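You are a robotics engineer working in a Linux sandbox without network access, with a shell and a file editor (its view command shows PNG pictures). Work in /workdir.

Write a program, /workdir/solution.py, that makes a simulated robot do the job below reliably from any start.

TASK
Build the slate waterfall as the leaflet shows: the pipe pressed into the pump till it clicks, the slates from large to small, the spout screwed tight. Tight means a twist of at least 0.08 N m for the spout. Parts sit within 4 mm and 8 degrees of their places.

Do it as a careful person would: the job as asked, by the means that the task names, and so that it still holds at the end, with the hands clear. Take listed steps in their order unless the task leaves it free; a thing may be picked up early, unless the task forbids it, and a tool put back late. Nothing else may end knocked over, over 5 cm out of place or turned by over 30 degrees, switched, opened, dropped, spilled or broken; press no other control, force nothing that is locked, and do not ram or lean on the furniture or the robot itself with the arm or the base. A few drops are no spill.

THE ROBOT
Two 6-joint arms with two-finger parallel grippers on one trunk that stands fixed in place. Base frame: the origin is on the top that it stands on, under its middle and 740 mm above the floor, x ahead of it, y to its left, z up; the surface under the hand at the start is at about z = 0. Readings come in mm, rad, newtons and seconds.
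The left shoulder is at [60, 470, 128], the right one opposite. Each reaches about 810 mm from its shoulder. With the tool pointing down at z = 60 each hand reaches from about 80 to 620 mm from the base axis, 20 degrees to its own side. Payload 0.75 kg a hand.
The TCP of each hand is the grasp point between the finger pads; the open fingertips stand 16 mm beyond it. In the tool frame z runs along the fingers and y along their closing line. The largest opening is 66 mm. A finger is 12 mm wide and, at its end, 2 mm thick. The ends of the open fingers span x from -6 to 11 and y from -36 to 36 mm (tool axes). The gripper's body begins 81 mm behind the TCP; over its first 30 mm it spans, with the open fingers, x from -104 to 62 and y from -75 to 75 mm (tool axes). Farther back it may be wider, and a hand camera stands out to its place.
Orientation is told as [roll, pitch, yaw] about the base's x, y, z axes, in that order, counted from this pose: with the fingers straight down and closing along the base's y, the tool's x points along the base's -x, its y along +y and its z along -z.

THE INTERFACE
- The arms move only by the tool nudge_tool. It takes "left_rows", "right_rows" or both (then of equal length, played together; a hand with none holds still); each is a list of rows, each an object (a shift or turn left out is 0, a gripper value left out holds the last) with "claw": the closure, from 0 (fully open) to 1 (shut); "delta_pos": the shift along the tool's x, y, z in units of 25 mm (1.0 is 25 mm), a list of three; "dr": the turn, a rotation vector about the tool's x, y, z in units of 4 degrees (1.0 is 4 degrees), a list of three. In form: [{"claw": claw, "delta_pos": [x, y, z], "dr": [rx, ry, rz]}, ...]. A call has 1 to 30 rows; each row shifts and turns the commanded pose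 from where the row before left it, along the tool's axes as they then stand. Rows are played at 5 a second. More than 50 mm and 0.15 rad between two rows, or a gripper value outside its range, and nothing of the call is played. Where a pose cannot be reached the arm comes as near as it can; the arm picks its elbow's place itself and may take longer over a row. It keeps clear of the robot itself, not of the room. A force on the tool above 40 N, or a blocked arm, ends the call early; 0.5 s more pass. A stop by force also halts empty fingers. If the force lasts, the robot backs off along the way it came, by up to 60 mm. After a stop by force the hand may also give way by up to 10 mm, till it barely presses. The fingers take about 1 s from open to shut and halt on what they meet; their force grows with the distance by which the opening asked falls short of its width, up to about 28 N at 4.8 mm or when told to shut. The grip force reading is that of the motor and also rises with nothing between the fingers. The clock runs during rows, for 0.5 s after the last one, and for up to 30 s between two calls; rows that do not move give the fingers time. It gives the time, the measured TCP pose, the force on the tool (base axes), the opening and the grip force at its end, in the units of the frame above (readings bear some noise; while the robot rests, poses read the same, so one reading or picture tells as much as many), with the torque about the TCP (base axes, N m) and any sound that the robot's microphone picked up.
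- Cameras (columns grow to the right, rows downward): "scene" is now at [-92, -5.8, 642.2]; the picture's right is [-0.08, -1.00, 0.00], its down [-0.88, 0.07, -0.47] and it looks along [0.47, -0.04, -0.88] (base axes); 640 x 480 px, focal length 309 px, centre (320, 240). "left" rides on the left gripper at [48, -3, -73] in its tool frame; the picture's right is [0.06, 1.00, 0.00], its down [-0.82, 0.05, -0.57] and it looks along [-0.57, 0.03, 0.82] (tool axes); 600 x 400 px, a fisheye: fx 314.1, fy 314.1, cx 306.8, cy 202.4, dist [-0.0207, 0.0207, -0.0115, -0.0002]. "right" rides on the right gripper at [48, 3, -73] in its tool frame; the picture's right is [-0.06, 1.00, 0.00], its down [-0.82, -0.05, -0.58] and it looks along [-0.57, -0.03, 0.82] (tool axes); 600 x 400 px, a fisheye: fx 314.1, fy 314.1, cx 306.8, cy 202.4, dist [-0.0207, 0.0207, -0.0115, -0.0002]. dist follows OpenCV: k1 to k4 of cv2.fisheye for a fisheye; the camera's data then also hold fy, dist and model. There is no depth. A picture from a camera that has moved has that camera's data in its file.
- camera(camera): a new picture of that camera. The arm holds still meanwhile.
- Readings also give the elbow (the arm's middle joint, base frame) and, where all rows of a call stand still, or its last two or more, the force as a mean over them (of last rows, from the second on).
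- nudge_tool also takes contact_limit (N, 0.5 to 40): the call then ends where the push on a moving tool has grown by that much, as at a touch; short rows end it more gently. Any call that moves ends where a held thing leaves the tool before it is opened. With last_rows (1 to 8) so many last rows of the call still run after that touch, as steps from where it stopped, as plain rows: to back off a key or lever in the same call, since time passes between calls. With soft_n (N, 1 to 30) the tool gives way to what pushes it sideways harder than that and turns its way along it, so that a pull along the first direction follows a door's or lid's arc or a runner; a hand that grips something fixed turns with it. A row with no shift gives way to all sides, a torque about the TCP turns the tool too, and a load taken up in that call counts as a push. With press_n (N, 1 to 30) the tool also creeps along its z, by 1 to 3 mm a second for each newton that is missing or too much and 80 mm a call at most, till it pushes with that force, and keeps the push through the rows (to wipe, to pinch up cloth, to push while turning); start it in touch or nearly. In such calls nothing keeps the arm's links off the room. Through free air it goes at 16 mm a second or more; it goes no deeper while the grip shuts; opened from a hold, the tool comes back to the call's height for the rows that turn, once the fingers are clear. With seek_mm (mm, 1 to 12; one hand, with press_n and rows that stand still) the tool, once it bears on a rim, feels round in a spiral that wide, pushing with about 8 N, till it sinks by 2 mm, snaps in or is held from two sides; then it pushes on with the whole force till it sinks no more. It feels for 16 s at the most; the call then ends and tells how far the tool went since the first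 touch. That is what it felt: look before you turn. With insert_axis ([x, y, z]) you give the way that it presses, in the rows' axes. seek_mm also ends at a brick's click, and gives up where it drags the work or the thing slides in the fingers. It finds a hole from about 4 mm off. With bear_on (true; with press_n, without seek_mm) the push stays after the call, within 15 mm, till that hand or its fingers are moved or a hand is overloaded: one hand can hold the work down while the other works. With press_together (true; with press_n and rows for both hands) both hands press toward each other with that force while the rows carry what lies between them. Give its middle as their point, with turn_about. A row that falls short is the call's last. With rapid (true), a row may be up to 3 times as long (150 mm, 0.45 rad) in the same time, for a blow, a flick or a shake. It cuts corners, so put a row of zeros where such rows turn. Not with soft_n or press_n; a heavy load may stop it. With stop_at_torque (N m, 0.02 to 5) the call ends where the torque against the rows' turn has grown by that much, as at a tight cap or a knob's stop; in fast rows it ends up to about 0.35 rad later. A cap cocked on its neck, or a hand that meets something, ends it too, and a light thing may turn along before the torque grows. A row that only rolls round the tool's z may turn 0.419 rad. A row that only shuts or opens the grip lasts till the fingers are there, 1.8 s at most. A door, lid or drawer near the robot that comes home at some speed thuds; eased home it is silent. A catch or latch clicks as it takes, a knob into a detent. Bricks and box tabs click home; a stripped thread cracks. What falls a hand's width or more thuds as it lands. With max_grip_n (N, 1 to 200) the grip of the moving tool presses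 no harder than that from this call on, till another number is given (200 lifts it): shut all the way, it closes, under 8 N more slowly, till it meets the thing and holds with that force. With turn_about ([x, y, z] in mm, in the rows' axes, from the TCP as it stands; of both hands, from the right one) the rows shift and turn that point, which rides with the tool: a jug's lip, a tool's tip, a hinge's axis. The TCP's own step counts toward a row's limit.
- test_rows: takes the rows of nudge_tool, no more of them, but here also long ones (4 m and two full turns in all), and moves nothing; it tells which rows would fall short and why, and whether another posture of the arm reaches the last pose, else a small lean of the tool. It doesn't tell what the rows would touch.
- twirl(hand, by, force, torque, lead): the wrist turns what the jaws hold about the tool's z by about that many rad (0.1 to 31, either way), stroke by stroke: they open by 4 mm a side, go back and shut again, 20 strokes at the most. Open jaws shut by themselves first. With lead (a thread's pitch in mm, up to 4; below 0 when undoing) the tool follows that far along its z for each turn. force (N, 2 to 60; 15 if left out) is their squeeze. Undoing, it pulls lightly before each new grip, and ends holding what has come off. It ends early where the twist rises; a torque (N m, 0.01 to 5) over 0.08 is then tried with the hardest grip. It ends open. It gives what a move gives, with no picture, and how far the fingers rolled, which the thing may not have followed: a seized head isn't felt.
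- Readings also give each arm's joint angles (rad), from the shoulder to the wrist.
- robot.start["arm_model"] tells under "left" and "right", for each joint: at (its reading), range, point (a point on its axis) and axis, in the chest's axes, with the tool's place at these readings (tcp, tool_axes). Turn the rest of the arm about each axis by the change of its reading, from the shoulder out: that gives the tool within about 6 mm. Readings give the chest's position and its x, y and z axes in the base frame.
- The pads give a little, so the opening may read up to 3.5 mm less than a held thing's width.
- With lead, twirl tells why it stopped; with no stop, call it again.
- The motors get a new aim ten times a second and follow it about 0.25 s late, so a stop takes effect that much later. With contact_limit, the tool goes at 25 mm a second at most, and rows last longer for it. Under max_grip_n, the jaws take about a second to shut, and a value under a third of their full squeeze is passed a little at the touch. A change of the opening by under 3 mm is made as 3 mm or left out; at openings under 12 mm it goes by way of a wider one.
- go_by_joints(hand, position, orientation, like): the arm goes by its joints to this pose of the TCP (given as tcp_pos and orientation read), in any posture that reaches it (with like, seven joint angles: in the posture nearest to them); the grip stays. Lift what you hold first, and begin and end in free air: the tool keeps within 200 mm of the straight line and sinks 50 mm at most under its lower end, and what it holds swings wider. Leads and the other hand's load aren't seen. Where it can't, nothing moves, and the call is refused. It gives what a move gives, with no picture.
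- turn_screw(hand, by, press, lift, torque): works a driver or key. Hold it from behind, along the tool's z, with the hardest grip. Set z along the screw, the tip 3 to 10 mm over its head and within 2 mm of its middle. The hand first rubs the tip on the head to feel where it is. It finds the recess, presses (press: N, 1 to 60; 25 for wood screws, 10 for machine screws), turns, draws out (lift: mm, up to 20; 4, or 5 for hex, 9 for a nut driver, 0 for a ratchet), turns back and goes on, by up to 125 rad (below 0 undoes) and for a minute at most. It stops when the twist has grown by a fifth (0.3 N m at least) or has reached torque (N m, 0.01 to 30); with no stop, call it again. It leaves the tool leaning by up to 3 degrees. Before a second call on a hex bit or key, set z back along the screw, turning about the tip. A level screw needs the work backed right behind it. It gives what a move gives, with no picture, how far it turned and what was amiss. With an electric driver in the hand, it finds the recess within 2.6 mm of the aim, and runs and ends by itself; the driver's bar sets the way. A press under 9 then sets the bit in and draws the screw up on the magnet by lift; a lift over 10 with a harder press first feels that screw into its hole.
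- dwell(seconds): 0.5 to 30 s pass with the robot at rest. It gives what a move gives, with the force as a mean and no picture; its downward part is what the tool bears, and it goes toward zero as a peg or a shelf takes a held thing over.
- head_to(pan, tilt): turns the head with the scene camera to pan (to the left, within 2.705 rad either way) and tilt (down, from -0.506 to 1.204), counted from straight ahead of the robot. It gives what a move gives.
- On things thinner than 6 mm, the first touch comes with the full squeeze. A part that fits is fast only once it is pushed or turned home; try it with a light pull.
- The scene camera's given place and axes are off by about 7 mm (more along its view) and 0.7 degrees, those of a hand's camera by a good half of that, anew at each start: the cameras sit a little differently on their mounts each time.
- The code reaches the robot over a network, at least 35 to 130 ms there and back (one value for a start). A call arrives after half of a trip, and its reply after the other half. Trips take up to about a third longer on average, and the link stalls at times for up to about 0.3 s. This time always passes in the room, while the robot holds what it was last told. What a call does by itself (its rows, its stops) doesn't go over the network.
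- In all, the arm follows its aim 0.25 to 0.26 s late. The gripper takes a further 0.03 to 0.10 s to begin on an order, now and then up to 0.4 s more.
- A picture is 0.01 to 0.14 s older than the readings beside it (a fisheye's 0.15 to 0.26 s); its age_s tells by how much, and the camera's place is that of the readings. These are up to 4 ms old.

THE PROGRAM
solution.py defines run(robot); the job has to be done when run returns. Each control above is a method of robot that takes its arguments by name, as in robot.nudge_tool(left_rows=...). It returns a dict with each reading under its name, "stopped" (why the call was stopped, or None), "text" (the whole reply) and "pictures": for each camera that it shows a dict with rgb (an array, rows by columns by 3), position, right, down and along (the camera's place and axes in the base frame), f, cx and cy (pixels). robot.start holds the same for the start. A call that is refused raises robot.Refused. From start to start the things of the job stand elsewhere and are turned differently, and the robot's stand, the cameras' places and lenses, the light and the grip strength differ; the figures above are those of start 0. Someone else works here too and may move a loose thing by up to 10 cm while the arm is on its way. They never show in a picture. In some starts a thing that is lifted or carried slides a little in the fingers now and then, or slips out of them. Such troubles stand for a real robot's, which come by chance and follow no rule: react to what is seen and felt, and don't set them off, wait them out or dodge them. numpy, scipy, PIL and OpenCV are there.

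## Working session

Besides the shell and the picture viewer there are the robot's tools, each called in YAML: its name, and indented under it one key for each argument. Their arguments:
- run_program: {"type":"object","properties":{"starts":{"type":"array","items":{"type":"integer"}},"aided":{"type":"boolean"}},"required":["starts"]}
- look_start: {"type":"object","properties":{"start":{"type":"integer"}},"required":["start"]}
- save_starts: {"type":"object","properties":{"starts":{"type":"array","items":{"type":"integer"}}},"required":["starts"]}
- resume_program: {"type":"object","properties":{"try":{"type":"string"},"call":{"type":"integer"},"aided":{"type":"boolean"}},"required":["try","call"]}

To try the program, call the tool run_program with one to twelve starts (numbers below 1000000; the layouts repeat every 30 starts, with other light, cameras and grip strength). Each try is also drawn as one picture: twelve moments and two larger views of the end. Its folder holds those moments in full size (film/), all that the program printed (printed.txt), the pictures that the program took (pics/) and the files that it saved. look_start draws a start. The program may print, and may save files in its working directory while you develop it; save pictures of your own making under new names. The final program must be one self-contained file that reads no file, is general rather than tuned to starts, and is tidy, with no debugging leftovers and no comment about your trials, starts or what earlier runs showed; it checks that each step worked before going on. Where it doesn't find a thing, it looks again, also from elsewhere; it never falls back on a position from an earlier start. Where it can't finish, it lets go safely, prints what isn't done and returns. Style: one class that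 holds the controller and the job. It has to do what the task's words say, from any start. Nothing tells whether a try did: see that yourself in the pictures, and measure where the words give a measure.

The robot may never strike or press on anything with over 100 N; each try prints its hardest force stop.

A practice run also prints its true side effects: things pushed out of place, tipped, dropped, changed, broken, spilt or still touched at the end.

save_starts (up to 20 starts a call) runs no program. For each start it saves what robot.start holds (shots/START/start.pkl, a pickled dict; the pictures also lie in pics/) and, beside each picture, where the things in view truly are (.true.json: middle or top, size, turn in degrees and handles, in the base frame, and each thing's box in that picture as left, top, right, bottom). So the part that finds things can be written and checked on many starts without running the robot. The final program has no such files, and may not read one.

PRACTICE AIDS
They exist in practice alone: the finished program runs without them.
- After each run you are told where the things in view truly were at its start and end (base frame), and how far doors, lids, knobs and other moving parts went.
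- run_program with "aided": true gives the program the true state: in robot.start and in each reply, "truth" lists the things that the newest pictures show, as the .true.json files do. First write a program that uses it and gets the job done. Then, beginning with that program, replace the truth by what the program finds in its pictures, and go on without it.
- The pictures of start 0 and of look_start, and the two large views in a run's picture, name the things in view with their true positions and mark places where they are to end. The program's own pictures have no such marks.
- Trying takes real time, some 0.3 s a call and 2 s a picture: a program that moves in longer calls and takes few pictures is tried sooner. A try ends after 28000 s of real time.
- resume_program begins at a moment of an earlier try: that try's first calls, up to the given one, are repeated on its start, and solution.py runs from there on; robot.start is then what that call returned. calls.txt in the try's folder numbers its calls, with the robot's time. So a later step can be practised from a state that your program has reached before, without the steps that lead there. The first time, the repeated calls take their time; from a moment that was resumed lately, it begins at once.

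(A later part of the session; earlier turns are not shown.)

```bash
cd /workdir && sed -n 830,1240p src/g_job.py
```

```text
        self.rise(hand, top - height)

    # ------------------------------------------------------------ setting down

    def carry(self, hand, pose):
        arm = self.arms[hand]
        if not self.travel(hand, self.joints_for(hand, pose @ inverse(arm.held.pose))):
            raise RuntimeError(f"the {hand} arm finds no way with the {arm.held.kind}")
        self.begin_steering(hand)
        return self.check_hold(hand)

    def check_guide(self, hand, view, guide):
        """Sees that the basin is still there, and corrects the pose of what the held part is to go on or into,
        if enough of them shows past that part."""
        held = boxes_of(Record(kind=self.arms[hand].held.kind, pose=self.held_pose(hand)))
        for thing in self.basin, guide:
            shape = SHAPES[thing.kind]
            spread = [1, 1, 0.5, 0, 0, 0 if shape.round else 0.01]
            result = fit([view], shape, thing.pose, spread, (6, 4, 3, 2, 2), self.screens(thing) + held)
            if len(result.matches[0].agree) > 60 and result.support < 0.15 and thing is self.basin:
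                self.lose_basin("the basin has been moved")
            if len(result.matches[0].agree) > 25 and result.support > 0.55 and thing is guide:
                guide.pose = result.pose

    def steer_held(self, hand, pose, held_up=math.inf):
        held = self.arms[hand].held
        return self.steer(hand, pose @ inverse(held.pose), held.pose[:3, 3], held_up)

    def lower(self, hand, course, heights):
        """Lowers the held part through these heights along `course`, which gives its pose at each.
        Tells whether it has come to bear on something."""
        arm, least = self.arms[hand], math.inf
        for height in heights:
            least = min(least + 0.5, arm.force[2])
            behind = self.steer_held(hand, course(height))[2]
            if behind > max(2.2, 6 - 0.75 * (arm.force[2] - least)):
                return True
        return False

    def enter(self, hand, course, step):
        """Taps the held part lightly on its guide's opening, a little aside each time, till it sinks in."""
        ledge = step.entry
        for offset in TAP_OFFSETS[:8 if step.kind == "pipe" else None] @ turn(2, yaw_of(self.tool(hand))).T:
            for rise in (5, 2):
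                self.steer_held(hand, shifted(course(ledge + rise), offset))
            for depth, needed in ((2, 0.8), (4.5, 2.2), (7, 3.5)):
                self.steer_held(hand, shifted(course(ledge - depth), offset), held_up=1.2)
                height = self.held_pose(hand)[2, 3]
                if height < max(ledge - 3.5, step.rest + 1.5):
                    return True
                if height > ledge - needed:
                    break
            if step.kind == "pipe":
                self.steer_held(hand, course(step.entry + 8))
                self.sight_foot(hand, 0.8 * (height - step.entry))
            else:
                ledge = np.clip(height, step.entry - 2.5, step.entry + 2.5)
        return False

    def sight_foot(self, hand, excess):
        """One picture can't tell whether the pipe has slid or swung in the fingers. Once a touch has told by how
        much its foot was thought too high, a picture gives the swing."""
        held, view = self.arms[hand].held, self.picture(hand)
        tool = self.tool(hand)
        starts = [tool @ held.pose @ upright(0, 0, 43 - excess) @ make_pose(rotation=turn(1, angle)) @ upright(0, 0, -43)
                  for angle in (0, 0.04, -0.04, 0.08, -0.08)]
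        result = self.best_fit([view], SHAPES["held pipe"], held, starts, [0, 1, 0, 0.03, 0.05, 0])
        if result.support > 0.6:
            held.pose = inverse(tool) @ result.pose

    def insert(self, hand, step, goal):
        """Takes the held part from just over its guide down till it bears on its seat. Tells whether it got there."""
        def course(height):
            pose = shifted(goal, (height - goal[2, 3]) * UP)
            return self.on_pipe(pose) if step.guide == "pipe" else pose

        if self.lower(hand, course, step.entry + np.array([24, 18, 13, 9, 6])) or not self.enter(hand, course, step):
            return False
        heights = np.r_[np.arange(step.entry - 12, step.rest + 3, -5), np.arange(step.rest + 1, step.place[2, 3] - 12, -3)]
        borne = self.lower(hand, course, heights[heights < self.held_pose(hand)[2, 3]])
        if step.kind == "deck" and not self.seated(hand, step):
            borne = self.ease_in(hand, step, nearest_stance("deck", self.basin.pose @ step.place, goal))
        if not self.seated(hand, step):
            self.check_hold(hand, free=False)
        return borne and self.seated(hand, step) or step.kind == "pipe" and self.clicked

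    def seated(self, hand, step):
        pose = self.held_pose(hand)
        return step.place[2, 3] - 3 < pose[2, 3] < step.rest + 2.5 and tilt_of(pose) < 0.06

    def ease_in(self, hand, step, goal):
        """Lifts the deck off the basin's rim and lowers it again, a little aside and turned each time, till it is in."""
        for count, offset in enumerate(TAP_OFFSETS[:12]):
            pose = goal @ upright(*offset[:2], -goal[2, 3], 0.004 * math.sqrt(count) * math.sin(1.7 * count))
            self.steer_held(hand, shifted(pose, (step.rest + 19) * UP))
            if count % 4 == 0:
                self.check_hold(hand)
            if self.lower(hand, lambda height: shifted(pose, height * UP), step.rest + np.array([15, 12, 9, 6, 3, 0, -3, -6])) \
                    and self.seated(hand, step):
                return True
        return False

    def place(self, hand, step):
        """Sets the held part in its place, upright however it lay, and lets go of it."""
        arm, top = self.arms[hand], self.hover_height(step)
        arm.held.pose, arm.held.grip = arm.held.pose @ SHAPES[arm.held.kind].lay, righted(arm.held.kind, arm.held.grip)
        arm.held.kind = step.kind
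        goal = self.best_place(hand, step, arm.held.grip)[1]
        view = self.carry(hand, shifted(goal, (top - goal[2, 3]) * UP))
        for attempt in range(3):
            if self.held_pose(hand)[2, 3] > step.entry + 45 or attempt:
                self.slide(hand, shifted(goal, (step.entry + 30 - goal[2, 3]) * UP) @ inverse(arm.held.pose))
                view = self.check_hold(hand)
            if arm.held.askew:
                raise RuntimeError(f"the {step.kind} lies askew in the fingers")
            self.check_guide(hand, view, self.part(step.guide))
            goal = nearest_stance(step.kind, self.goal(step), goal)
            if self.insert(hand, step, goal):
                self.built.append(Record(kind=step.kind, pose=goal, step=step))
                self.sort_hints()
                self.let_go(hand, self.built[-1], top)
                return
            self.rise(hand, step.entry + 30 - self.held_pose(hand)[2, 3])
            self.begin_steering(hand)
        raise RuntimeError(f"the {step.kind} doesn't go into its place")

    def put_down(self, hand, pose):
        """Sets the held part on the table, or the pipe into its stand, where it becomes a loose thing."""
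        def course(height):
            return shifted(pose, height * UP)

        held = self.arms[hand].held
        self.carry(hand, course(TRAVEL_HEIGHT))
        self.slide(hand, course(60 if held.kind == "pipe" else 30) @ inverse(held.pose))
        if held.kind != "pipe":
            self.lower(hand, course, [20, 12, 6, 2, -1, -4, -7])
        elif self.insert(hand, INTO_STAND, pose):
            self.stands = []
        else:
            raise RuntimeError("the pipe doesn't go back into its stand")
        there = self.held_pose(hand)
        if there[2, 3] > 12:
            raise RuntimeError(f"something is in the way of the {held.kind}")
        self.hints.append(Record(kind=held.kind, pose=upright(*there[:2, 3], 5 * (held.kind == "pipe"), yaw_of(there)), score=2.0))
        self.sort_hints()
        self.let_go(hand, self.hints[-1], TRAVEL_HEIGHT)

    def set_aside(self, hand):
        """Frees a hand of what it holds."""
        held = self.arms[hand].held
        if held.kind == "pipe" and self.stands:
            return self.put_down(hand, self.stands[0].pose)
        options = [self.best_pick(hand, there, held.grip) for spot in self.free_spots(held) for there in spot]
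        cost, pose = min(options, key=lambda option: option[0] + self.random.uniform(), default=(math.inf, None))
        if cost == math.inf:
            raise RuntimeError(f"there is no room to put the {held.kind} down")
        self.put_down(hand, pose)

    # ------------------------------------------------------------ the pipe's click and the spout's thread

    def press_home(self, pipe):
        """Takes the pipe by its stud, so that the fingertips bear on its shoulder, and pushes, harder each time,
        till it clicks."""
        top = pipe.pose[2, 3] + 60
        plan = self.plan_regrip(pipe, "stud", top)
        hand, arm = plan.hand, self.arms[plan.hand]
        self.approach(pipe, plan, top)
        self.shut(hand, plan.grip, "pipe")
        start = self.tool(hand)
        for force in PUSHES:
            rest = self.joints_for(hand, shifted(start, (self.tool(hand) - start)[2, 3] * UP))
            if not self.clicked and rest is not None:
                give = force * thrust(hand, rest, PAD)
                firm = rest + lead(hand, rest, way_of(give)) + give
                self.play(hand, [*np.linspace(arm.aim, firm, 6)[1:], firm, firm])
        self.play(hand, list(np.linspace(arm.aim, arm.q + lead(hand, arm.q), 4)[1:]))
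        self.set_opening(hand, plan.grip.width + 16)
        self.rise(hand, 60)

    def plan_stroke(self, hand, axis):
        """The cost and the tool poses, a step apart, of a stroke that turns the spout in, with the fingers
        as upright as the arm's reach allows while its elbow stays bent."""
        outward = math.atan2(*(axis - SHOULDER[hand][:2])[::-1])
        boxes, balls = self.obstacles(*self.built), hand_balls(41)
        for bend, lean, steps in itertools.product((0.75, 0.55, 0.35), STROKE_LEANS, (10, 8, 6, 5, 4)):
            height = PIPE_SHOULDER + 3.3 + 5 * math.cos(lean) + 6 * math.sin(lean)
            poses = [make_pose((*axis, height), tool_axes(outward - k * STROKE_STEP, lean))
                     @ upright(-5 * math.sin(lean), 0, -11) for k in range(-steps, steps + 1)]
            path = [self.joints_for(hand, shifted(pose, rise * UP)) for pose in poses for rise in (0, 8)]
            if all(q is not None and q[2] > bend for q in path) and self.clearance(hand, path, boxes, balls).min() > 8:
                return 10 * (lean + 1 - bend), poses
        return math.inf, None

    def swing(self, hand, poses):
        """Takes the open fingers round the spout through these poses, a little raised."""
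        self.sweep(hand, [self.joints_for(hand, shifted(pose, 4 * UP)) for pose in poses], 1.2)

    def stroke(self, hand, poses, grip=None, friction=0.0):
        """Steps through the poses with open fingers, or with the spout in the grip till it resists.
        Gives the twist at each step."""
        held_up = -math.inf if grip else math.inf
        for rise in (2, 0):
            self.steer(hand, shifted(poses[0], rise * UP), PAD, held_up)
        if grip:
            self.shut(hand, grip, "spout")
        twists = []
        for pose in poses[1:]:
            miss = self.steer(hand, pose, PAD, held_up)
            twists.append(self.arms[hand].twist - friction)
            if grip and (resists(twists) or norm(miss[:2]) > 2.5):
                break
        if grip:
            self.set_opening(hand, grip.width + 16)
        return twists

    def tighten(self, spout):
        """Screws the spout down stroke by stroke, which also sets the pipe upright. The wrist's own friction is
        felt first, with open fingers. The spout is tight when a fresh grip meets the full twist at once."""
        top = spout.pose[2, 3] + 52
        costs = {hand: self.plan_stroke(hand, self.basin.pose[:2, 3])[0] for hand in HANDS}
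        plan = self.plan_regrip(spout, "spout", top, place=lambda hand, grip: (costs[hand], None))
        hand, grip = plan.hand, plan.grip
        entry = self.approach(spout, plan, top) @ grip.pose
        aside = spout.pose[:2, 3] - self.basin.pose[:2, 3]
        poses = self.plan_stroke(hand, self.basin.pose[:2, 3] + aside / max(1, norm(aside)))[1]
        if poses is None:
            raise RuntimeError("the spout is too far away to be turned")
        middle = len(poses) // 2
        self.slide(hand, shifted(poses[middle], 4 * UP), 0.4)
        self.swing(hand, poses[middle::-1])
        twists = self.stroke(hand, poses)
        friction, self.tight = np.median(twists), False
        for _ in range(math.ceil(MOST_TURN / STROKE_STEP / len(twists))):
            self.swing(hand, poses[len(twists)::-1])
            self.rezero(hand)
            twists = self.stroke(hand, poses, grip, friction)
            if len(twists) <= 5 and resists(twists):
                self.tight = True
                break
        self.swing(hand, [poses[k] for k in np.linspace(len(twists), middle, len(poses)).round().astype(int)])
        self.slide(hand, shifted(entry, 4 * UP), 0.4)
        self.rise(hand, 50)
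        self.part("pipe").pose = self.goal(self.part("pipe").step)

    # ------------------------------------------------------------ the steps

    def fetch(self, step):
        """Takes the step's part in a hand that can place it, by way of a spot on the table if need be."""
        for _ in range(5):
            thing = self.find(step.kind)
            plan = self.plan_direct(thing, step)
            direct = plan is not None and plan.cost < 7
            if not direct:
                relay = self.plan_relay(thing, step)
                direct = plan is not None and (relay is None or plan.cost < relay.cost + 2)
                plan = plan if direct else relay
            plan = plan or step.kind in SLATES and self.plan_drag(thing)
            if not plan:
                raise RuntimeError(f"no hand can take the {step.kind} to its place")
            if direct and self.sighted_by != plan.hand:
                self.inspect(plan.hand)
            if thing.views[0].hand != plan.hand and not self.confirm(plan.hand, thing):
                continue
            plan.start = nearest_stance(thing.kind, thing.pose, plan.start)
            if not plan.grip.width:
                self.drag(thing, plan)
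                continue
            self.pick(thing, plan)
            if direct:
                return plan.hand
            self.put_down(plan.hand, plan.end)
        raise RuntimeError(f"the {step.kind} can't be brought to a hand")

    def review(self):
        """Inspects the part that was built in last, twice if need be. Tells what is amiss with it, or None."""
        thing = self.built[-1]
        for _ in range(2):
            self.inspect(self.sighted_by or self.nearer_hand(self.basin.pose[:3, 3]))
            miss = inverse(nearest_stance(thing.kind, self.goal(thing.step), thing.pose)) @ thing.pose
            proud = thing.step.rest - thing.step.place[2, 3] if thing.kind == "spout" and not self.tight else 0
            turned = abs(yaw_of(miss)) > 0.085 and not SHAPES[thing.kind].round
            aside = norm(miss[:2, 3]) > (6 if thing.step.guide == "pipe" else 3.5) + 2 * proud
            if thing.seen and not aside and not turned and miss[2, 3] < proud + 3:
                return None
        return "sits off its place" if thing.seen else "isn't seen in its place"

    def complete(self, step):
        """Does what is left to do of a step."""
        if self.built[-1].step is not step:
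            self.place(self.fetch(step), step)
        thing, fault = self.built[-1], self.review()
        if fault and thing.seen and step.kind not in ("pipe", "spout"):
            top = self.hover_height(step)
            plan = self.plan_regrip(thing, step.kind, max(top, thing.pose[2, 3] + 52),
                                    place=lambda hand, grip: self.best_place(hand, step, grip))
            self.pick(thing, plan, top)
            self.place(plan.hand, step)
            fault = self.review()
        if step.kind == "pipe" and not self.clicked:
            self.press_home(thing)
            if not self.clicked:
                raise RuntimeError("the pipe hasn't clicked")
            fault = self.review()
        if step.kind == "spout" and not self.tight:
            self.tighten(thing)
            if not self.tight:
                raise RuntimeError("the spout isn't tight")
            fault = self.review()
        if fault:
            self.remarks.append(f"the {step.kind} {fault}")

    def retreat(self, hand):
        """Draws a hand up till it is in free air; toward its shoulder too, where it can't go straight up."""
        arm = self.arms[hand]
        for _ in range(9):
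            if self.clearance(hand, arm.q, self.screens() + GUARDS, self.balls(hand), CLUTTER_HEIGHT)[0] < 12:
                q = self.joints_for(hand, shifted(self.tool(hand), 30 * UP))
                self.sweep(hand, [arm.q - (0, 0.06, 0, 0, 0, 0) if q is None else q], 0.7)
        arm.aim = arm.q
        self.rezero(hand)

    def recover(self):
        """Brings the hands up into free air and frees them. A part that has left the fingers is looked for
        below them, where it may also lie on its side."""
        self.refuted, dropped = [], {}
        for hand, arm in self.arms.items():
            if arm.held and arm.opening < arm.held.width - 5:
                dropped[standing(arm.held.kind)] = self.held_pose(hand)[:3, 3] * (1, 1, 0)
                arm.held = None
            if not arm.parked:
                if arm.held is None:
                    self.set_opening(hand, arm.opening + 12)
                self.retreat(hand)
        if self.basin_lost:
            self.survey()
        for hand, arm in self.arms.items():
            if arm.held:
                self.set_aside(hand)
                self.sighted_by = None
        for kind, point in dropped.items():
            region = np.clip(point[:2] + [[-250], [250]], *TABLE)
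            self.regions.update({fallen: region for fallen in FALLEN if standing(fallen) == kind})
            self.scan(point, kind)

    def persist(self, action, *arguments):
        """Does something, and after trouble tries again, a few times."""
        self.setbacks = []
        for attempt in range(ATTEMPTS):
            try:
                if attempt:
                    self.recover()
                return action(*arguments)
            except RuntimeError:
                self.setbacks.append(self.plan)
                if attempt == ATTEMPTS - 1:
                    raise

    def begin(self):
        """Measures the basin, and the pipe, which stands in the way of whatever is taken near it."""
        if self.basin_lost:
            self.survey()
        self.inspect(self.nearer_hand(self.basin.pose[:3, 3]))
        self.find("pipe")

    def give_up(self, hand):
        """Lowers what can't be put down properly till it touches something, and lets go of it there."""
        arm, start = self.arms[hand], self.held_pose(hand)
        with contextlib.suppress(RuntimeError):
            self.begin_steering(hand)
            self.lower(hand, lambda height: shifted(start, (height - start[2, 3]) * UP), np.arange(start[2, 3], -10, -4))
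        arm.held = None
        self.set_opening(hand, arm.opening + 16)
        self.retreat(hand)

    def withdraw(self):
        """Frees the hands and takes them to their rests."""
        self.basin_lost = False
        with contextlib.suppress(RuntimeError):
            self.recover()
        for hand in HANDS:
            if self.arms[hand].held:
                self.give_up(hand)
            self.park(hand)

    def build(self):
        """Does the leaflet's steps in their order, takes the hands clear and tells what isn't done."""
        left = list(STEPS)
        try:
            self.persist(self.begin)
            while left:
                self.persist(self.complete, left[0])
                left.pop(0)
        except RuntimeError as trouble:
            self.remarks.append(f"{trouble}; not done: {', '.join(step.kind for step in left)}")
        try:
            self.persist(self.withdraw)
        except RuntimeError as trouble:
            self.remarks.append(f"the hands aren't clear: {trouble}")
        print("\n".join(self.remarks) or "The waterfall is built.")


def run(robot):
    Builder(robot).build()
```

run_program:
  starts: [202,203,204,205,206,207,208,209]
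  aided: true

```text
start 202: the program ran to its end; ended at 1943 s after 1705 calls; force stops 0; side effects: none; picture: runs/065_start202/film.png
truly, at the start (base frame, mm): waterfall basin middle [306.0, 61.0, 28.0], turned 10.0 degrees; cordless pump middle [278.0, 439.0, 17.0], turned -151.0 degrees; filter jacket middle [221.0, 261.0, 13.0], turned 76.0 degrees; basin deck middle [443.0, 357.0, 11.0], turned -74.0 degrees; largest slate middle [37.0, -189.0, 5.0], turned 86.0 degrees; spacer middle [447.0, -404.0, 7.0], turned 106.0 degrees; large slate middle [408.0, -188.0, 5.0], turned -115.0 degrees; spacer middle [478.0, -303.0, 7.0], turned -92.0 degrees; middle slate middle [201.0, -169.0, 5.0], turned -85.0 degrees; spacer middle [583.0, -442.0, 7.0], turned 94.0 degrees; small slate middle [212.0, -383.0, 5.0], turned -118.0 degrees; spacer middle [426.0, -450.0, 7.0], turned -94.0 degrees; smallest slate middle [293.0, -258.0, 5.0], turned 80.0 degrees; plant cup middle [507.0, -243.0, 33.0], turned -57.0 degrees; plant cup middle [318.0, -506.0, 33.0], turned 162.0 degrees; riser pipe middle [196.0, 356.0, 84.0], turned -112.0 degrees
truly, at the end (base frame, mm): waterfall basin middle [306.0, 61.0, 28.0], turned 10.0 degrees; basin deck middle [306.0, 62.0, 57.0], turned 10.0 degrees; largest slate middle [306.0, 62.0, 72.0], turned -170.0 degrees; large slate middle [306.0, 62.0, 96.0], turned -110.0 degrees; middle slate middle [306.0, 62.0, 120.0], turned -51.0 degrees; small slate middle [306.0, 62.0, 144.0], turned 28.0 degrees; smallest slate middle [306.0, 62.0, 168.0], turned -80.0 degrees; plant cup middle [237.0, 3.0, 56.0], turned -30.0 degrees; plant cup middle [374.0, 121.0, 56.0], turned 5.0 degrees; spout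 middle [306.0, 62.0, 189.0], turned 128.0 degrees; wiper head middle [55.0, 635.0, 23.0], turned -90.0 degrees; rake head middle [105.0, 695.0, 22.0], turned -90.0 degrees; brush head middle [5.0, 695.0, 20.0], turned -90.0 degrees; cottage middle [250.0, -685.0, 26.0], turned -90.0 degrees; cottage roof middle [250.0, -590.0, 16.0], turned -90.0 degrees; green tool handle middle [45.0, 800.0, 8.0], turned -90.0 degrees
The waterfall is built.
rec 1 tests 373 END t=1943 cpu=165 pics=155

start 203: the program ran to its end; ended at 2181 s after 1792 calls; force stops 0; side effects: none; picture: runs/065_start203/film.png
truly, at the start (base frame, mm): waterfall basin middle [305.0, 90.0, 28.0], turned -90.0 degrees; cordless pump middle [313.0, -106.0, 17.0], turned -133.0 degrees; filter jacket middle [238.0, 485.0, 13.0], turned -127.0 degrees; basin deck middle [387.0, 340.0, 11.0], turned -86.0 degrees; largest slate middle [55.0, -215.0, 5.0], turned -130.0 degrees; spacer middle [324.0, -269.0, 7.0], turned 88.0 degrees; large slate middle [552.0, -337.0, 5.0], turned 59.0 degrees; spacer middle [333.0, -180.0, 7.0], turned 160.0 degrees; middle slate middle [108.0, 120.0, 5.0], turned 112.0 degrees; spacer middle [422.0, -363.0, 7.0], turned -160.0 degrees; small slate middle [446.0, -45.0, 5.0], turned -37.0 degrees; spacer middle [449.0, 61.0, 7.0], turned -154.0 degrees; smallest slate middle [218.0, -302.0, 5.0], turned 120.0 degrees; plant cup middle [415.0, -186.0, 33.0], turned 40.0 degrees; plant cup middle [212.0, -95.0, 33.0], turned -178.0 degrees; riser pipe middle [204.0, 371.0, 84.0], turned -112.0 degrees
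truly, at the end (base frame, mm): waterfall basin middle [305.0, 90.0, 28.0], turned -90.0 degrees; basin deck middle [306.0, 90.0, 57.0], turned -90.0 degrees; largest slate middle [306.0, 90.0, 72.0], turned 90.0 degrees; large slate middle [306.0, 90.0, 96.0], turned 151.0 degrees; middle slate middle [305.0, 90.0, 120.0], turned -150.0 degrees; small slate middle [305.0, 90.0, 144.0], turned 109.0 degrees; spacer middle [305.0, 90.0, 156.0], turned -112.0 degrees; smallest slate middle [305.0, 90.0, 168.0], turned -179.0 degrees; plant cup middle [259.0, 168.0, 56.0], turned -60.0 degrees; plant cup middle [352.0, 12.0, 56.0], turned 170.0 degrees; spout middle [305.0, 90.0, 189.0], turned 19.0 degrees; wiper head middle [55.0, 735.0, 23.0], turned -90.0 degrees; rake head middle [105.0, 795.0, 22.0], turned -90.0 degrees; brush head middle [5.0, 795.0, 20.0], turned -90.0 degrees; cottage middle [250.0, -585.0, 26.0], turned -90.0 degrees; cottage roof middle [250.0, -490.0, 16.0], turned -90.0 degrees
The waterfall is built.
rec 3 tests 359 END t=2181 cpu=159 pics=170

start 204: the program ran to its end; ended at 2567 s after 4160 calls; force stops 0; side effects: none; picture: runs/065_start204/film.png
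truly, at the start (base frame, mm): waterfall basin middle [299.0, 84.0, 28.0], turned -76.0 degrees; cordless pump middle [282.0, 303.0, 17.0], turned -61.0 degrees; filter jacket middle [84.0, 97.0, 13.0], turned -172.0 degrees; basin deck middle [452.0, 332.0, 11.0], turned -3.0 degrees; largest slate middle [172.0, -163.0, 5.0], turned -165.0 degrees; spacer middle [475.0, -68.0, 7.0], turned 44.0 degrees; large slate middle [599.0, -305.0, 5.0], turned 53.0 degrees; spacer middle [411.0, -476.0, 7.0], turned -19.0 degrees; middle slate middle [442.0, -151.0, 5.0], turned 58.0 degrees; spacer middle [273.0, -236.0, 7.0], turned 168.0 degrees; small slate middle [337.0, -147.0, 5.0], turned 8.0 degrees; spacer middle [468.0, -385.0, 7.0], turned 89.0 degrees; smallest slate middle [174.0, -256.0, 5.0], turned 49.0 degrees; plant cup middle [447.0, -331.0, 33.0], turned -161.0 degrees; plant cup middle [254.0, -297.0, 33.0], turned -50.0 degrees; riser pipe middle [160.0, 271.0, 84.0], turned -95.0 degrees
truly, at the end (base frame, mm): waterfall basin middle [299.0, 83.0, 28.0], turned -76.0 degrees; basin deck middle [299.0, 84.0, 57.0], turned -76.0 degrees; largest slate middle [299.0, 84.0, 72.0], turned 103.0 degrees; large slate middle [299.0, 83.0, 96.0], turned 164.0 degrees; spacer middle [299.0, 83.0, 156.0], turned 131.0 degrees; middle slate middle [299.0, 83.0, 120.0], turned 43.0 degrees; small slate middle [299.0, 83.0, 144.0], turned -53.0 degrees; smallest slate middle [299.0, 83.0, 168.0], turned -169.0 degrees; plant cup middle [235.0, 148.0, 56.0], turned 139.0 degrees; plant cup middle [363.0, 20.0, 56.0], turned -5.0 degrees; spout middle [299.0, 83.0, 189.0], turned -24.0 degrees; wiper head middle [55.0, 635.0, 23.0], turned -90.0 degrees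; brush head middle [5.0, 695.0, 20.0], turned -90.0 degrees; cottage middle [250.0, -685.0, 26.0], turned -90.0 degrees; cottage roof middle [250.0, -590.0, 16.0], turned -90.0 degrees; green tool handle middle [45.0, 800.0, 8.0], turned -90.0 degrees
The waterfall is built.
rec 1 tests 2713 END t=2567 cpu=274 pics=157

start 205: the simulator could not run this start; take another

start 206: the program ran to its end; ended at 1785 s after 1407 calls; force stops 0; side effects: none; picture: runs/065_start206/film.png
truly, at the start (base frame, mm): waterfall basin middle [305.0, -10.0, 28.0], turned -90.0 degrees; cordless pump middle [220.0, -163.0, 17.0], turned -84.0 degrees; filter jacket middle [157.0, -1.0, 13.0], turned 104.0 degrees; basin deck middle [369.0, 233.0, 11.0], turned -179.0 degrees; largest slate middle [72.0, -211.0, 5.0], turned 17.0 degrees; spacer middle [382.0, -178.0, 7.0], turned -75.0 degrees; large slate middle [437.0, -71.0, 5.0], turned -78.0 degrees; spacer middle [285.0, -446.0, 7.0], turned 153.0 degrees; middle slate middle [285.0, -224.0, 5.0], turned -83.0 degrees; spacer middle [536.0, -270.0, 7.0], turned -136.0 degrees; small slate middle [376.0, -280.0, 5.0], turned -1.0 degrees; spacer middle [411.0, -226.0, 7.0], turned -105.0 degrees; smallest slate middle [168.0, -102.0, 5.0], turned -10.0 degrees; plant cup middle [495.0, -479.0, 33.0], turned -131.0 degrees; plant cup middle [456.0, -337.0, 33.0], turned 150.0 degrees; riser pipe middle [289.0, 375.0, 84.0], turned -73.0 degrees
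truly, at the end (base frame, mm): waterfall basin middle [305.0, -10.0, 28.0], turned -90.0 degrees; basin deck middle [306.0, -9.0, 57.0], turned -90.0 degrees; largest slate middle [306.0, -9.0, 72.0], turned -91.0 degrees; spacer middle [305.0, -9.0, 108.0], turned -90.0 degrees; large slate middle [305.0, -9.0, 96.0], turned -31.0 degrees; spacer middle [306.0, -9.0, 156.0], turned -56.0 degrees; middle slate middle [306.0, -9.0, 120.0], turned -151.0 degrees; small slate middle [306.0, -9.0, 144.0], turned 109.0 degrees; spacer middle [305.0, -9.0, 84.0], turned -121.0 degrees; smallest slate middle [305.0, -9.0, 168.0], turned -2.0 degrees; plant cup middle [259.0, 69.0, 56.0], turned -79.0 degrees; plant cup middle [352.0, -87.0, 56.0], turned -78.0 degrees; spout middle [305.0, -10.0, 189.0], turned -174.0 degrees; wiper head middle [55.0, 635.0, 23.0], turned -90.0 degrees; rake head middle [105.0, 695.0, 22.0], turned -90.0 degrees; spade head middle [205.0, 695.0, 26.0], turned -90.0 degrees
The waterfall is built.
rec 2 tests 85 END t=1785 cpu=148 pics=147

start 207: the program ran to its end; ended at 1743 s after 1430 calls; force stops 0; side effects: none; picture: runs/065_start207/film.png
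truly, at the start (base frame, mm): waterfall basin middle [247.0, -31.0, 28.0], turned -3.0 degrees; cordless pump middle [421.0, 80.0, 17.0], turned 89.0 degrees; filter jacket middle [219.0, 371.0, 13.0], turned -143.0 degrees; basin deck middle [377.0, 305.0, 11.0], turned -88.0 degrees; largest slate middle [120.0, -180.0, 5.0], turned -10.0 degrees; spacer middle [467.0, -400.0, 7.0], turned 117.0 degrees; large slate middle [444.0, -108.0, 5.0], turned -84.0 degrees; spacer middle [233.0, -280.0, 7.0], turned 16.0 degrees; middle slate middle [323.0, -201.0, 5.0], turned 172.0 degrees; spacer middle [390.0, -290.0, 7.0], turned 171.0 degrees; small slate middle [475.0, -485.0, 5.0], turned -151.0 degrees; spacer middle [336.0, -440.0, 7.0], turned -174.0 degrees; smallest slate middle [461.0, -317.0, 5.0], turned 79.0 degrees; plant cup middle [240.0, -413.0, 33.0], turned -154.0 degrees; plant cup middle [391.0, -398.0, 33.0], turned -137.0 degrees; riser pipe middle [247.0, 262.0, 84.0], turned -103.0 degrees
truly, at the end (base frame, mm): waterfall basin middle [247.0, -31.0, 28.0], turned -3.0 degrees; basin deck middle [248.0, -30.0, 57.0], turned -3.0 degrees; largest slate middle [248.0, -31.0, 72.0], turned -3.0 degrees; large slate middle [248.0, -31.0, 96.0], turned -124.0 degrees; spacer middle [248.0, -31.0, 84.0], turned -4.0 degrees; middle slate middle [248.0, -31.0, 120.0], turned 115.0 degrees; small slate middle [248.0, -31.0, 144.0], turned -165.0 degrees; spacer middle [248.0, -31.0, 156.0], turned -44.0 degrees; smallest slate middle [247.0, -31.0, 168.0], turned 83.0 degrees; plant cup middle [328.0, 12.0, 56.0], turned 53.0 degrees; plant cup middle [167.0, -73.0, 56.0], turned -107.0 degrees; riser pipe middle [247.0, -31.0, 105.0],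 turned -3.0 degrees; spout middle [247.0, -31.0, 189.0], turned -20.0 degrees; wiper head middle [55.0, 635.0, 23.0], turned -90.0 degrees; rake head middle [105.0, 695.0, 22.0], turned -90.0 degrees; brush head middle [5.0, 695.0, 20.0], turned -90.0 degrees
The waterfall is built.
rec 1 tests 182 END t=1743 cpu=146 pics=142

start 208: the program ran to its end; ended at 1971 s after 1453 calls; force stops 0; side effects: none; picture: runs/065_start208/film.png
truly, at the start (base frame, mm): waterfall basin middle [256.0, 133.0, 28.0], turned -174.0 degrees; cordless pump middle [249.0, 334.0, 17.0], turned -160.0 degrees; filter jacket middle [149.0, 318.0, 13.0], turned -161.0 degrees; basin deck middle [389.0, 430.0, 11.0], turned -102.0 degrees; largest slate middle [135.0, -5.0, 5.0], turned 178.0 degrees; spacer middle [564.0, -40.0, 7.0], turned 39.0 degrees; large slate middle [157.0, -266.0, 5.0], turned 24.0 degrees; spacer middle [253.0, -55.0, 7.0], turned 171.0 degrees; middle slate middle [447.0, 171.0, 5.0], turned -90.0 degrees; spacer middle [421.0, 50.0, 7.0], turned -88.0 degrees; small slate middle [587.0, -181.0, 5.0], turned 118.0 degrees; spacer middle [321.0, -282.0, 7.0], turned -127.0 degrees; smallest slate middle [85.0, -104.0, 5.0], turned -179.0 degrees; plant cup middle [476.0, -28.0, 33.0], turned 17.0 degrees; plant cup middle [400.0, -53.0, 33.0], turned 9.0 degrees; riser pipe middle [243.0, 589.0, 84.0], turned -71.0 degrees
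truly, at the end (base frame, mm): waterfall basin middle [256.0, 133.0, 28.0], turned -174.0 degrees; basin deck middle [256.0, 133.0, 57.0], turned 6.0 degrees; largest slate middle [256.0, 134.0, 72.0], turned 7.0 degrees; large slate middle [256.0, 133.0, 96.0], turned -114.0 degrees; middle slate middle [256.0, 133.0, 120.0], turned -54.0 degrees; small slate middle [256.0, 133.0, 144.0], turned -155.0 degrees; smallest slate middle [256.0, 133.0, 168.0], turned 92.0 degrees; plant cup middle [329.0, 187.0, 56.0], turned -36.0 degrees; plant cup middle [182.0, 79.0, 56.0], turned 17.0 degrees; spout middle [256.0, 133.0, 189.0], turned 112.0 degrees; pipe holder middle [243.0, 589.0, 15.0], turned -71.0 degrees; wiper head middle [55.0, 835.0, 23.0], turned -90.0 degrees; garden base middle [305.0, -680.0, 12.0], turned -90.0 degrees; cottage middle [250.0, -485.0, 26.0], turned -90.0 degrees; brush head middle [5.0, 895.0, 20.0], turned -90.0 degrees; fir trunk middle [335.0, -495.0, 34.0], turned -90.0 degrees
The waterfall is built.
rec 1 tests 87 END t=1971 cpu=185 pics=162

start 209: the program ran to its end; ended at 1847 s after 1492 calls; force stops 0; side effects: none; picture: runs/065_start209/film.png
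truly, at the start (base frame, mm): waterfall basin middle [204.0, 35.0, 28.0], turned 172.0 degrees; cordless pump middle [182.0, 374.0, 17.0], turned 148.0 degrees; filter jacket middle [260.0, 488.0, 13.0], turned -19.0 degrees; basin deck middle [421.0, 284.0, 11.0], turned -90.0 degrees; largest slate middle [35.0, -315.0, 5.0], turned 171.0 degrees; spacer middle [153.0, -133.0, 7.0], turned 12.0 degrees; large slate middle [490.0, -256.0, 5.0], turned 100.0 degrees; spacer middle [168.0, -179.0, 7.0], turned -131.0 degrees; middle slate middle [385.0, -58.0, 5.0], turned -85.0 degrees; spacer middle [589.0, -350.0, 7.0], turned -54.0 degrees; small slate middle [358.0, -178.0, 5.0], turned 84.0 degrees; spacer middle [339.0, -330.0, 7.0], turned -26.0 degrees; smallest slate middle [253.0, -329.0, 5.0], turned -144.0 degrees; plant cup middle [330.0, -256.0, 33.0], turned 17.0 degrees; plant cup middle [246.0, -221.0, 33.0], turned -1.0 degrees; riser pipe middle [271.0, 380.0, 84.0], turned -120.0 degrees
truly, at the end (base frame, mm): waterfall basin middle [204.0, 35.0, 28.0], turned 172.0 degrees; basin deck middle [205.0, 36.0, 57.0], turned 172.0 degrees; largest slate middle [205.0, 36.0, 72.0], turned -8.0 degrees; large slate middle [205.0, 36.0, 96.0], turned -128.0 degrees; middle slate middle [205.0, 36.0, 120.0], turned -69.0 degrees; small slate middle [205.0, 36.0, 144.0], turned 10.0 degrees; smallest slate middle [205.0, 36.0, 168.0], turned -102.0 degrees; plant cup middle [122.0, 0.0, 56.0], turned 24.0 degrees; plant cup middle [289.0, 71.0, 56.0], turned -176.0 degrees; spout middle [204.0, 36.0, 189.0], turned 109.0 degrees; wiper head middle [55.0, 685.0, 23.0], turned -90.0 degrees; rake head middle [105.0, 745.0, 22.0], turned -90.0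 degrees; brush head middle [5.0, 745.0, 20.0], turned -90.0 degrees; cottage middle [250.0, -635.0, 26.0], turned -90.0 degrees; cottage roof middle [250.0, -540.0, 16.0], turned -90.0 degrees; fir trunk middle [335.0, -645.0, 34.0], turned -90.0 degrees
The waterfall is built.
rec 1 tests 193 END t=1847 cpu=152 pics=149
```

```bash
cd /workdir && W=200 ./st 065_start202 065_start203 065_start204 065_start206 065_start207 065_start208 065_start209 | cut -c1-220 | head -150
```

```text
## 065_start202 The waterfall is built. rec 1 tests 373 END t=1943 cpu=165 pics=155 
 358 REPLY  None ['heard: snap']
 458 ease_in -> True(307.8 59.1 45.9 y-169.0 t0.3)
 536 confirm -> False right cup (527.0 -271.5 0.0 y0.0 t0.0) 0.66 #258
 616 confirm -> False right cup (322.8 -539.9 0.0 y0.0 t0.0) 0.56 #325
 655 put_down (125.0 0.0 0.0 y120.0 t0.0)
1375 confirm -> False right spacer (587.3 -473.4 0.0 y0.0 t0.0) 0.87 #745
pump:122 jacket:192 pipe:254 deck:374 cup:476 cup:609 largest:783 spacer:886 large:985 spacer:1052 middle:1123 spacer:1209 small:1298 spacer:1368 smallest:1436 spout:1508 
## 065_start203 The waterfall is built. rec 3 tests 359 END t=2181 cpu=159 pics=170 
 437 REPLY  None ['heard: snap']
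 522 ease_in -> True(304.9 84.4 45.5 y89.6 t0.2)
 646 confirm -> False right cup (353.0 -631.3 0.0 y0.0 t0.0) 0.61 #335
 733 TROUBLE in pick the largest slate isn't where it was
 744 confirm -> False right largest slate (56.5 -219.2 0.0 y50.8 t0.0) 1.86 #384
 921 put_down (75.0 -200.0 0.0 y90.0 t0.0)
1335 TROUBLE in pick the right arm can't reach along its line
1341 put_down (325.0 -150.0 0.0 y0.0 t0.0)
1449 confirm -> False left spacer (506.3 641.5 0.0 y0.0 t0.0) 0.55 #790
1565 put_down (125.0 25.0 0.0 y45.0 t0.0)
pump:122 jacket:243 pipe:331 deck:453 cup:539 cup:638 largest:715 largest:737 spacer:820 large:893 spacer:1030 middle:1122 spacer:1211 small:1302 small:1361 spacer:1434 smallest:1521 spout:1706 
## 065_start204 The waterfall is built. rec 1 tests 2713 END t=2567 cpu=274 pics=157 
 258 REPLY  None ["left hand out of reach, approached as far as the arm can: row 6 (row 6: the arm can't take that pose from this posture; short by 30.0 mm and 0.07 rad)"]
 342 REPLY  None ['heard: snap']
 440 ease_in -> True(305.8 88.4 45.6 y105.3 t0.6)
 933 put_down (150.0 -100.0 0.0 y90.0 t0.0)
1335 insert -> False rel (0.6 0.6 64.2 y-0.1 t0.3)
1670 put_down (200.0 -125.0 0.0 y90.0 t0.0)
pump:120 jacket:180 pipe:243 deck:358 cup:459 cup:594 largest:656 spacer:750 large:900 spacer:1051 middle:1172 spacer:1242 small:1374 spacer:1466 smallest:1572 spout:1793 
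## 065_start206 The waterfall is built. rec 2 tests 85 END t=1785 cpu=148 pics=147 
 424 REPLY  None ['heard: snap']
 515 ease_in -> True(306.0 -8.7 45.7 y-89.6 t0.3)
 703 TROUBLE in pick the largest slate isn't where it was
 712 confirm -> False right largest slate (77.2 -213.3 0.0 y17.6 t0.0) 1.86 #374
 719 confirm -> False right largest slate (561.8 -133.5 0.0 y87.9 t0.0) 0.51 #375
 722 confirm -> False right largest slate (557.9 -112.4 -0.0 y89.8 t0.0) 0.51 #376
 739 confirm -> False left largest slate (556.5 15.1 0.0 y89.0 t0.0) 0.51 #377
1069 insert -> False rel (0.2 1.0 85.5 y0.0 t0.0)
pump:109 jacket:239 pipe:325 deck:440 cup:530 cup:620 largest:688 largest:707 spacer:828 large:900 spacer:967 middle:1034 spacer:1105 small:1173 spacer:1232 smallest:1300 spout:1360 
## 065_start207 The waterfall is built. rec 1 tests 182 END t=1743 cpu=146 pics=142 
 448 REPLY  None ['heard: snap']
 553 ease_in -> True(243.9 -30.6 45.4 y-3.3 t0.2)
pump:183 jacket:256 pipe:327 deck:464 cup:568 cup:672 largest:740 spacer:818 large:891 spacer:959 middle:1028 spacer:1094 small:1160 spacer:1223 smallest:1288 spout:1346 
## 065_start208 The waterfall is built. rec 1 tests 87 END t=1971 cpu=185 pics=162 
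 356 REPLY  None ['heard: snap']
 714 put_down (375.0 -75.0 0.0 y90.0 t0.0)
1281 put_down (225.0 -75.0 0.0 y90.0 t0.0)
pump:120 jacket:182 pipe:250 deck:373 cup:457 cup:594 largest:682 spacer:828 large:933 spacer:1009 middle:1104 spacer:1166 small:1253 spacer:1390 smallest:1476 spout:1538 
## 065_start209 The waterfall is built. rec 1 tests 193 END t=1847 cpu=152 pics=149 
 352 REPLY  None ['heard: snap']
 711 put_down (425.0 100.0 0.0 y90.0 t0.0)
1298 confirm -> False left spacer (512.6 594.5 0.0 y0.0 t0.0) 0.59 #718
1304 confirm -> False left spacer (634.8 591.6 0.0 y0.0 t0.0) 0.50 #719
1307 confirm -> False left spacer (686.3 590.4 0.0 y0.0 t0.0) 0.47 #720
pump:121 jacket:180 pipe:244 deck:368 cup:447 cup:597 largest:674 spacer:829 large:929 spacer:1024 middle:1092 spacer:1152 small:1221 spacer:1284 smallest:1373 spout:1426 
```

```bash
cd /workdir && cat lg; ./lg 065_start204 | awk '$1>=243 && $1<=285' | cut -c1-230 | head -60; echo; ./lg 065_start203 | awk '$1>=1300 && $1<=1365' | cut -c1-230 | head -60
```

```text
#!/bin/bash
# lg run [pattern]
grep -E "${2:-.}" /workdir/runs/$1*/log.txt | cut -c1-${W:-330}
 243 measure -> pump seen True #98 sup 0.82 rel (0.2 -0.7 6.5 y-179.7 t0.5)
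 243 measure -> jacket seen True #99 sup 0.97 rel (-1.3 -1.6 12.2 y180.0 t0.4)
 243 inspect -> left basin (306.4 88.0 0.1 y105.6 t0.0) true waterfall basin [299.0, 84.0, 28.0] y-76
 243 review -> None
 243 install ======== pipe
 254 confirm -> True left pipe (165.0 274.4 5.0 y-0.0 t0.4) 1.87 #121 true riser pipe [160.0, 271.0, 84.0] y-95
 254 pick pipe left lean 41 w 12 cost 1.4 from (165.0 274.4 5.0 y15.0 t0.4) to (307.1 88.0 27.2 y-104.1 t0.0)
 258 REPLY nudge_tool None ["left hand out of reach, approached as far as the arm can: row 6 (row 6: the arm can't take that pose from this posture; short by 30.0 mm and 0.07 rad)"]
 264 closely pipe joint #122 1.00 alone #124 0.98  moved [ 0.2 -0.5  0.3] [-0.4 -0.1 -0. ]
 273 steps 84:-0.3,0.3,-0.3|2 74:-0.0,1.2,0.3|2 66:-0.8,-0.7,-0.2|2 59:-0.4,-0.4,0.5|2 53:-0.7,-0.4,0.3|2 48:-0.1,0.3,-0.5|1 44:-0.5,-0.5,0.7|2
 279 check_hold -> #126 sup 0.90 moved [ 0.  -0.9  0.2] [ 0.1  0.  -0. ] at (163.8 272.1 100.0 y14.9 t0.3) w10.4
 279 pick -> width 10.4
 279 place left

1302 measure -> pipe seen True #704 sup 0.87 rel (-0.1 -0.5 26.1 y150.2 t0.2)
1302 measure -> deck seen True #719 sup 0.93 rel (-0.2 -1.2 45.8 y0.2 t0.5)
1302 measure -> spacer seen True #720 sup 0.91 rel (0.6 -1.2 125.5 y-30.0 t0.6)
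1302 inspect -> right basin (305.0 86.2 0.1 y90.4 t0.0) true waterfall basin [305.0, 90.0, 28.0] y-90
1302 review -> None
1302 install ======== small slate
1307 confirm -> True right small slate (446.5 -46.9 0.0 y143.0 t0.0) 1.81 #721 true small slate [446.0, -45.0, 5.0] y-37
1307 plan_relay -> right lean -12 w 44 cost 5.8 from (446.5 -46.9 0.0 y143.0 t0.0) to (75.0 -175.0 0.0 y90.0 t0.0)
1307 pick small slate right lean -12 w 44 cost 5.8 from (446.5 -46.9 0.0 y143.0 t0.0) to (75.0 -175.0 0.0 y90.0 t0.0)
1325 closely small slate joint #722 0.77 alone #724 0.74  moved [-0.2  0.4  0.5] [ 0.   0.  -1.2]
1332 steps 48:0.3,-1.2,-2.3|1 38:-0.6,-0.2,0.1|0 30:-0.5,0.1,-1.0|2 23:-0.4,-0.3,-1.0|2 17:-0.7,-0.1,-1.4|2 12:-1.7,0.1,-2.0|1 8:-0.1,-0.3,-1.1|0
1335 TROUBLE in pick the right arm can't reach along its line
1335 recover 
1341 put_down (325.0 -150.0 0.0 y0.0 t0.0)
1351 check_hold -> #726 sup 0.90 moved [-1.   0.1 -1. ] [-0.2  0.5  0.6] at (324.3 -150.7 97.8 y0.5 t0.3) w43.2
1358 lower -> CONTACT 20:-0.8,-0.1,-1.1|1 12:0.1,-0.6,-0.8|0 6:1.2,-0.2,-0.2|1 2:-1.0,-0.1,-1.0|1 -1:-1.1,-0.4,1.1|8 -4:-1.0,-0.4,4.0|15
1361 install ======== small slate
```

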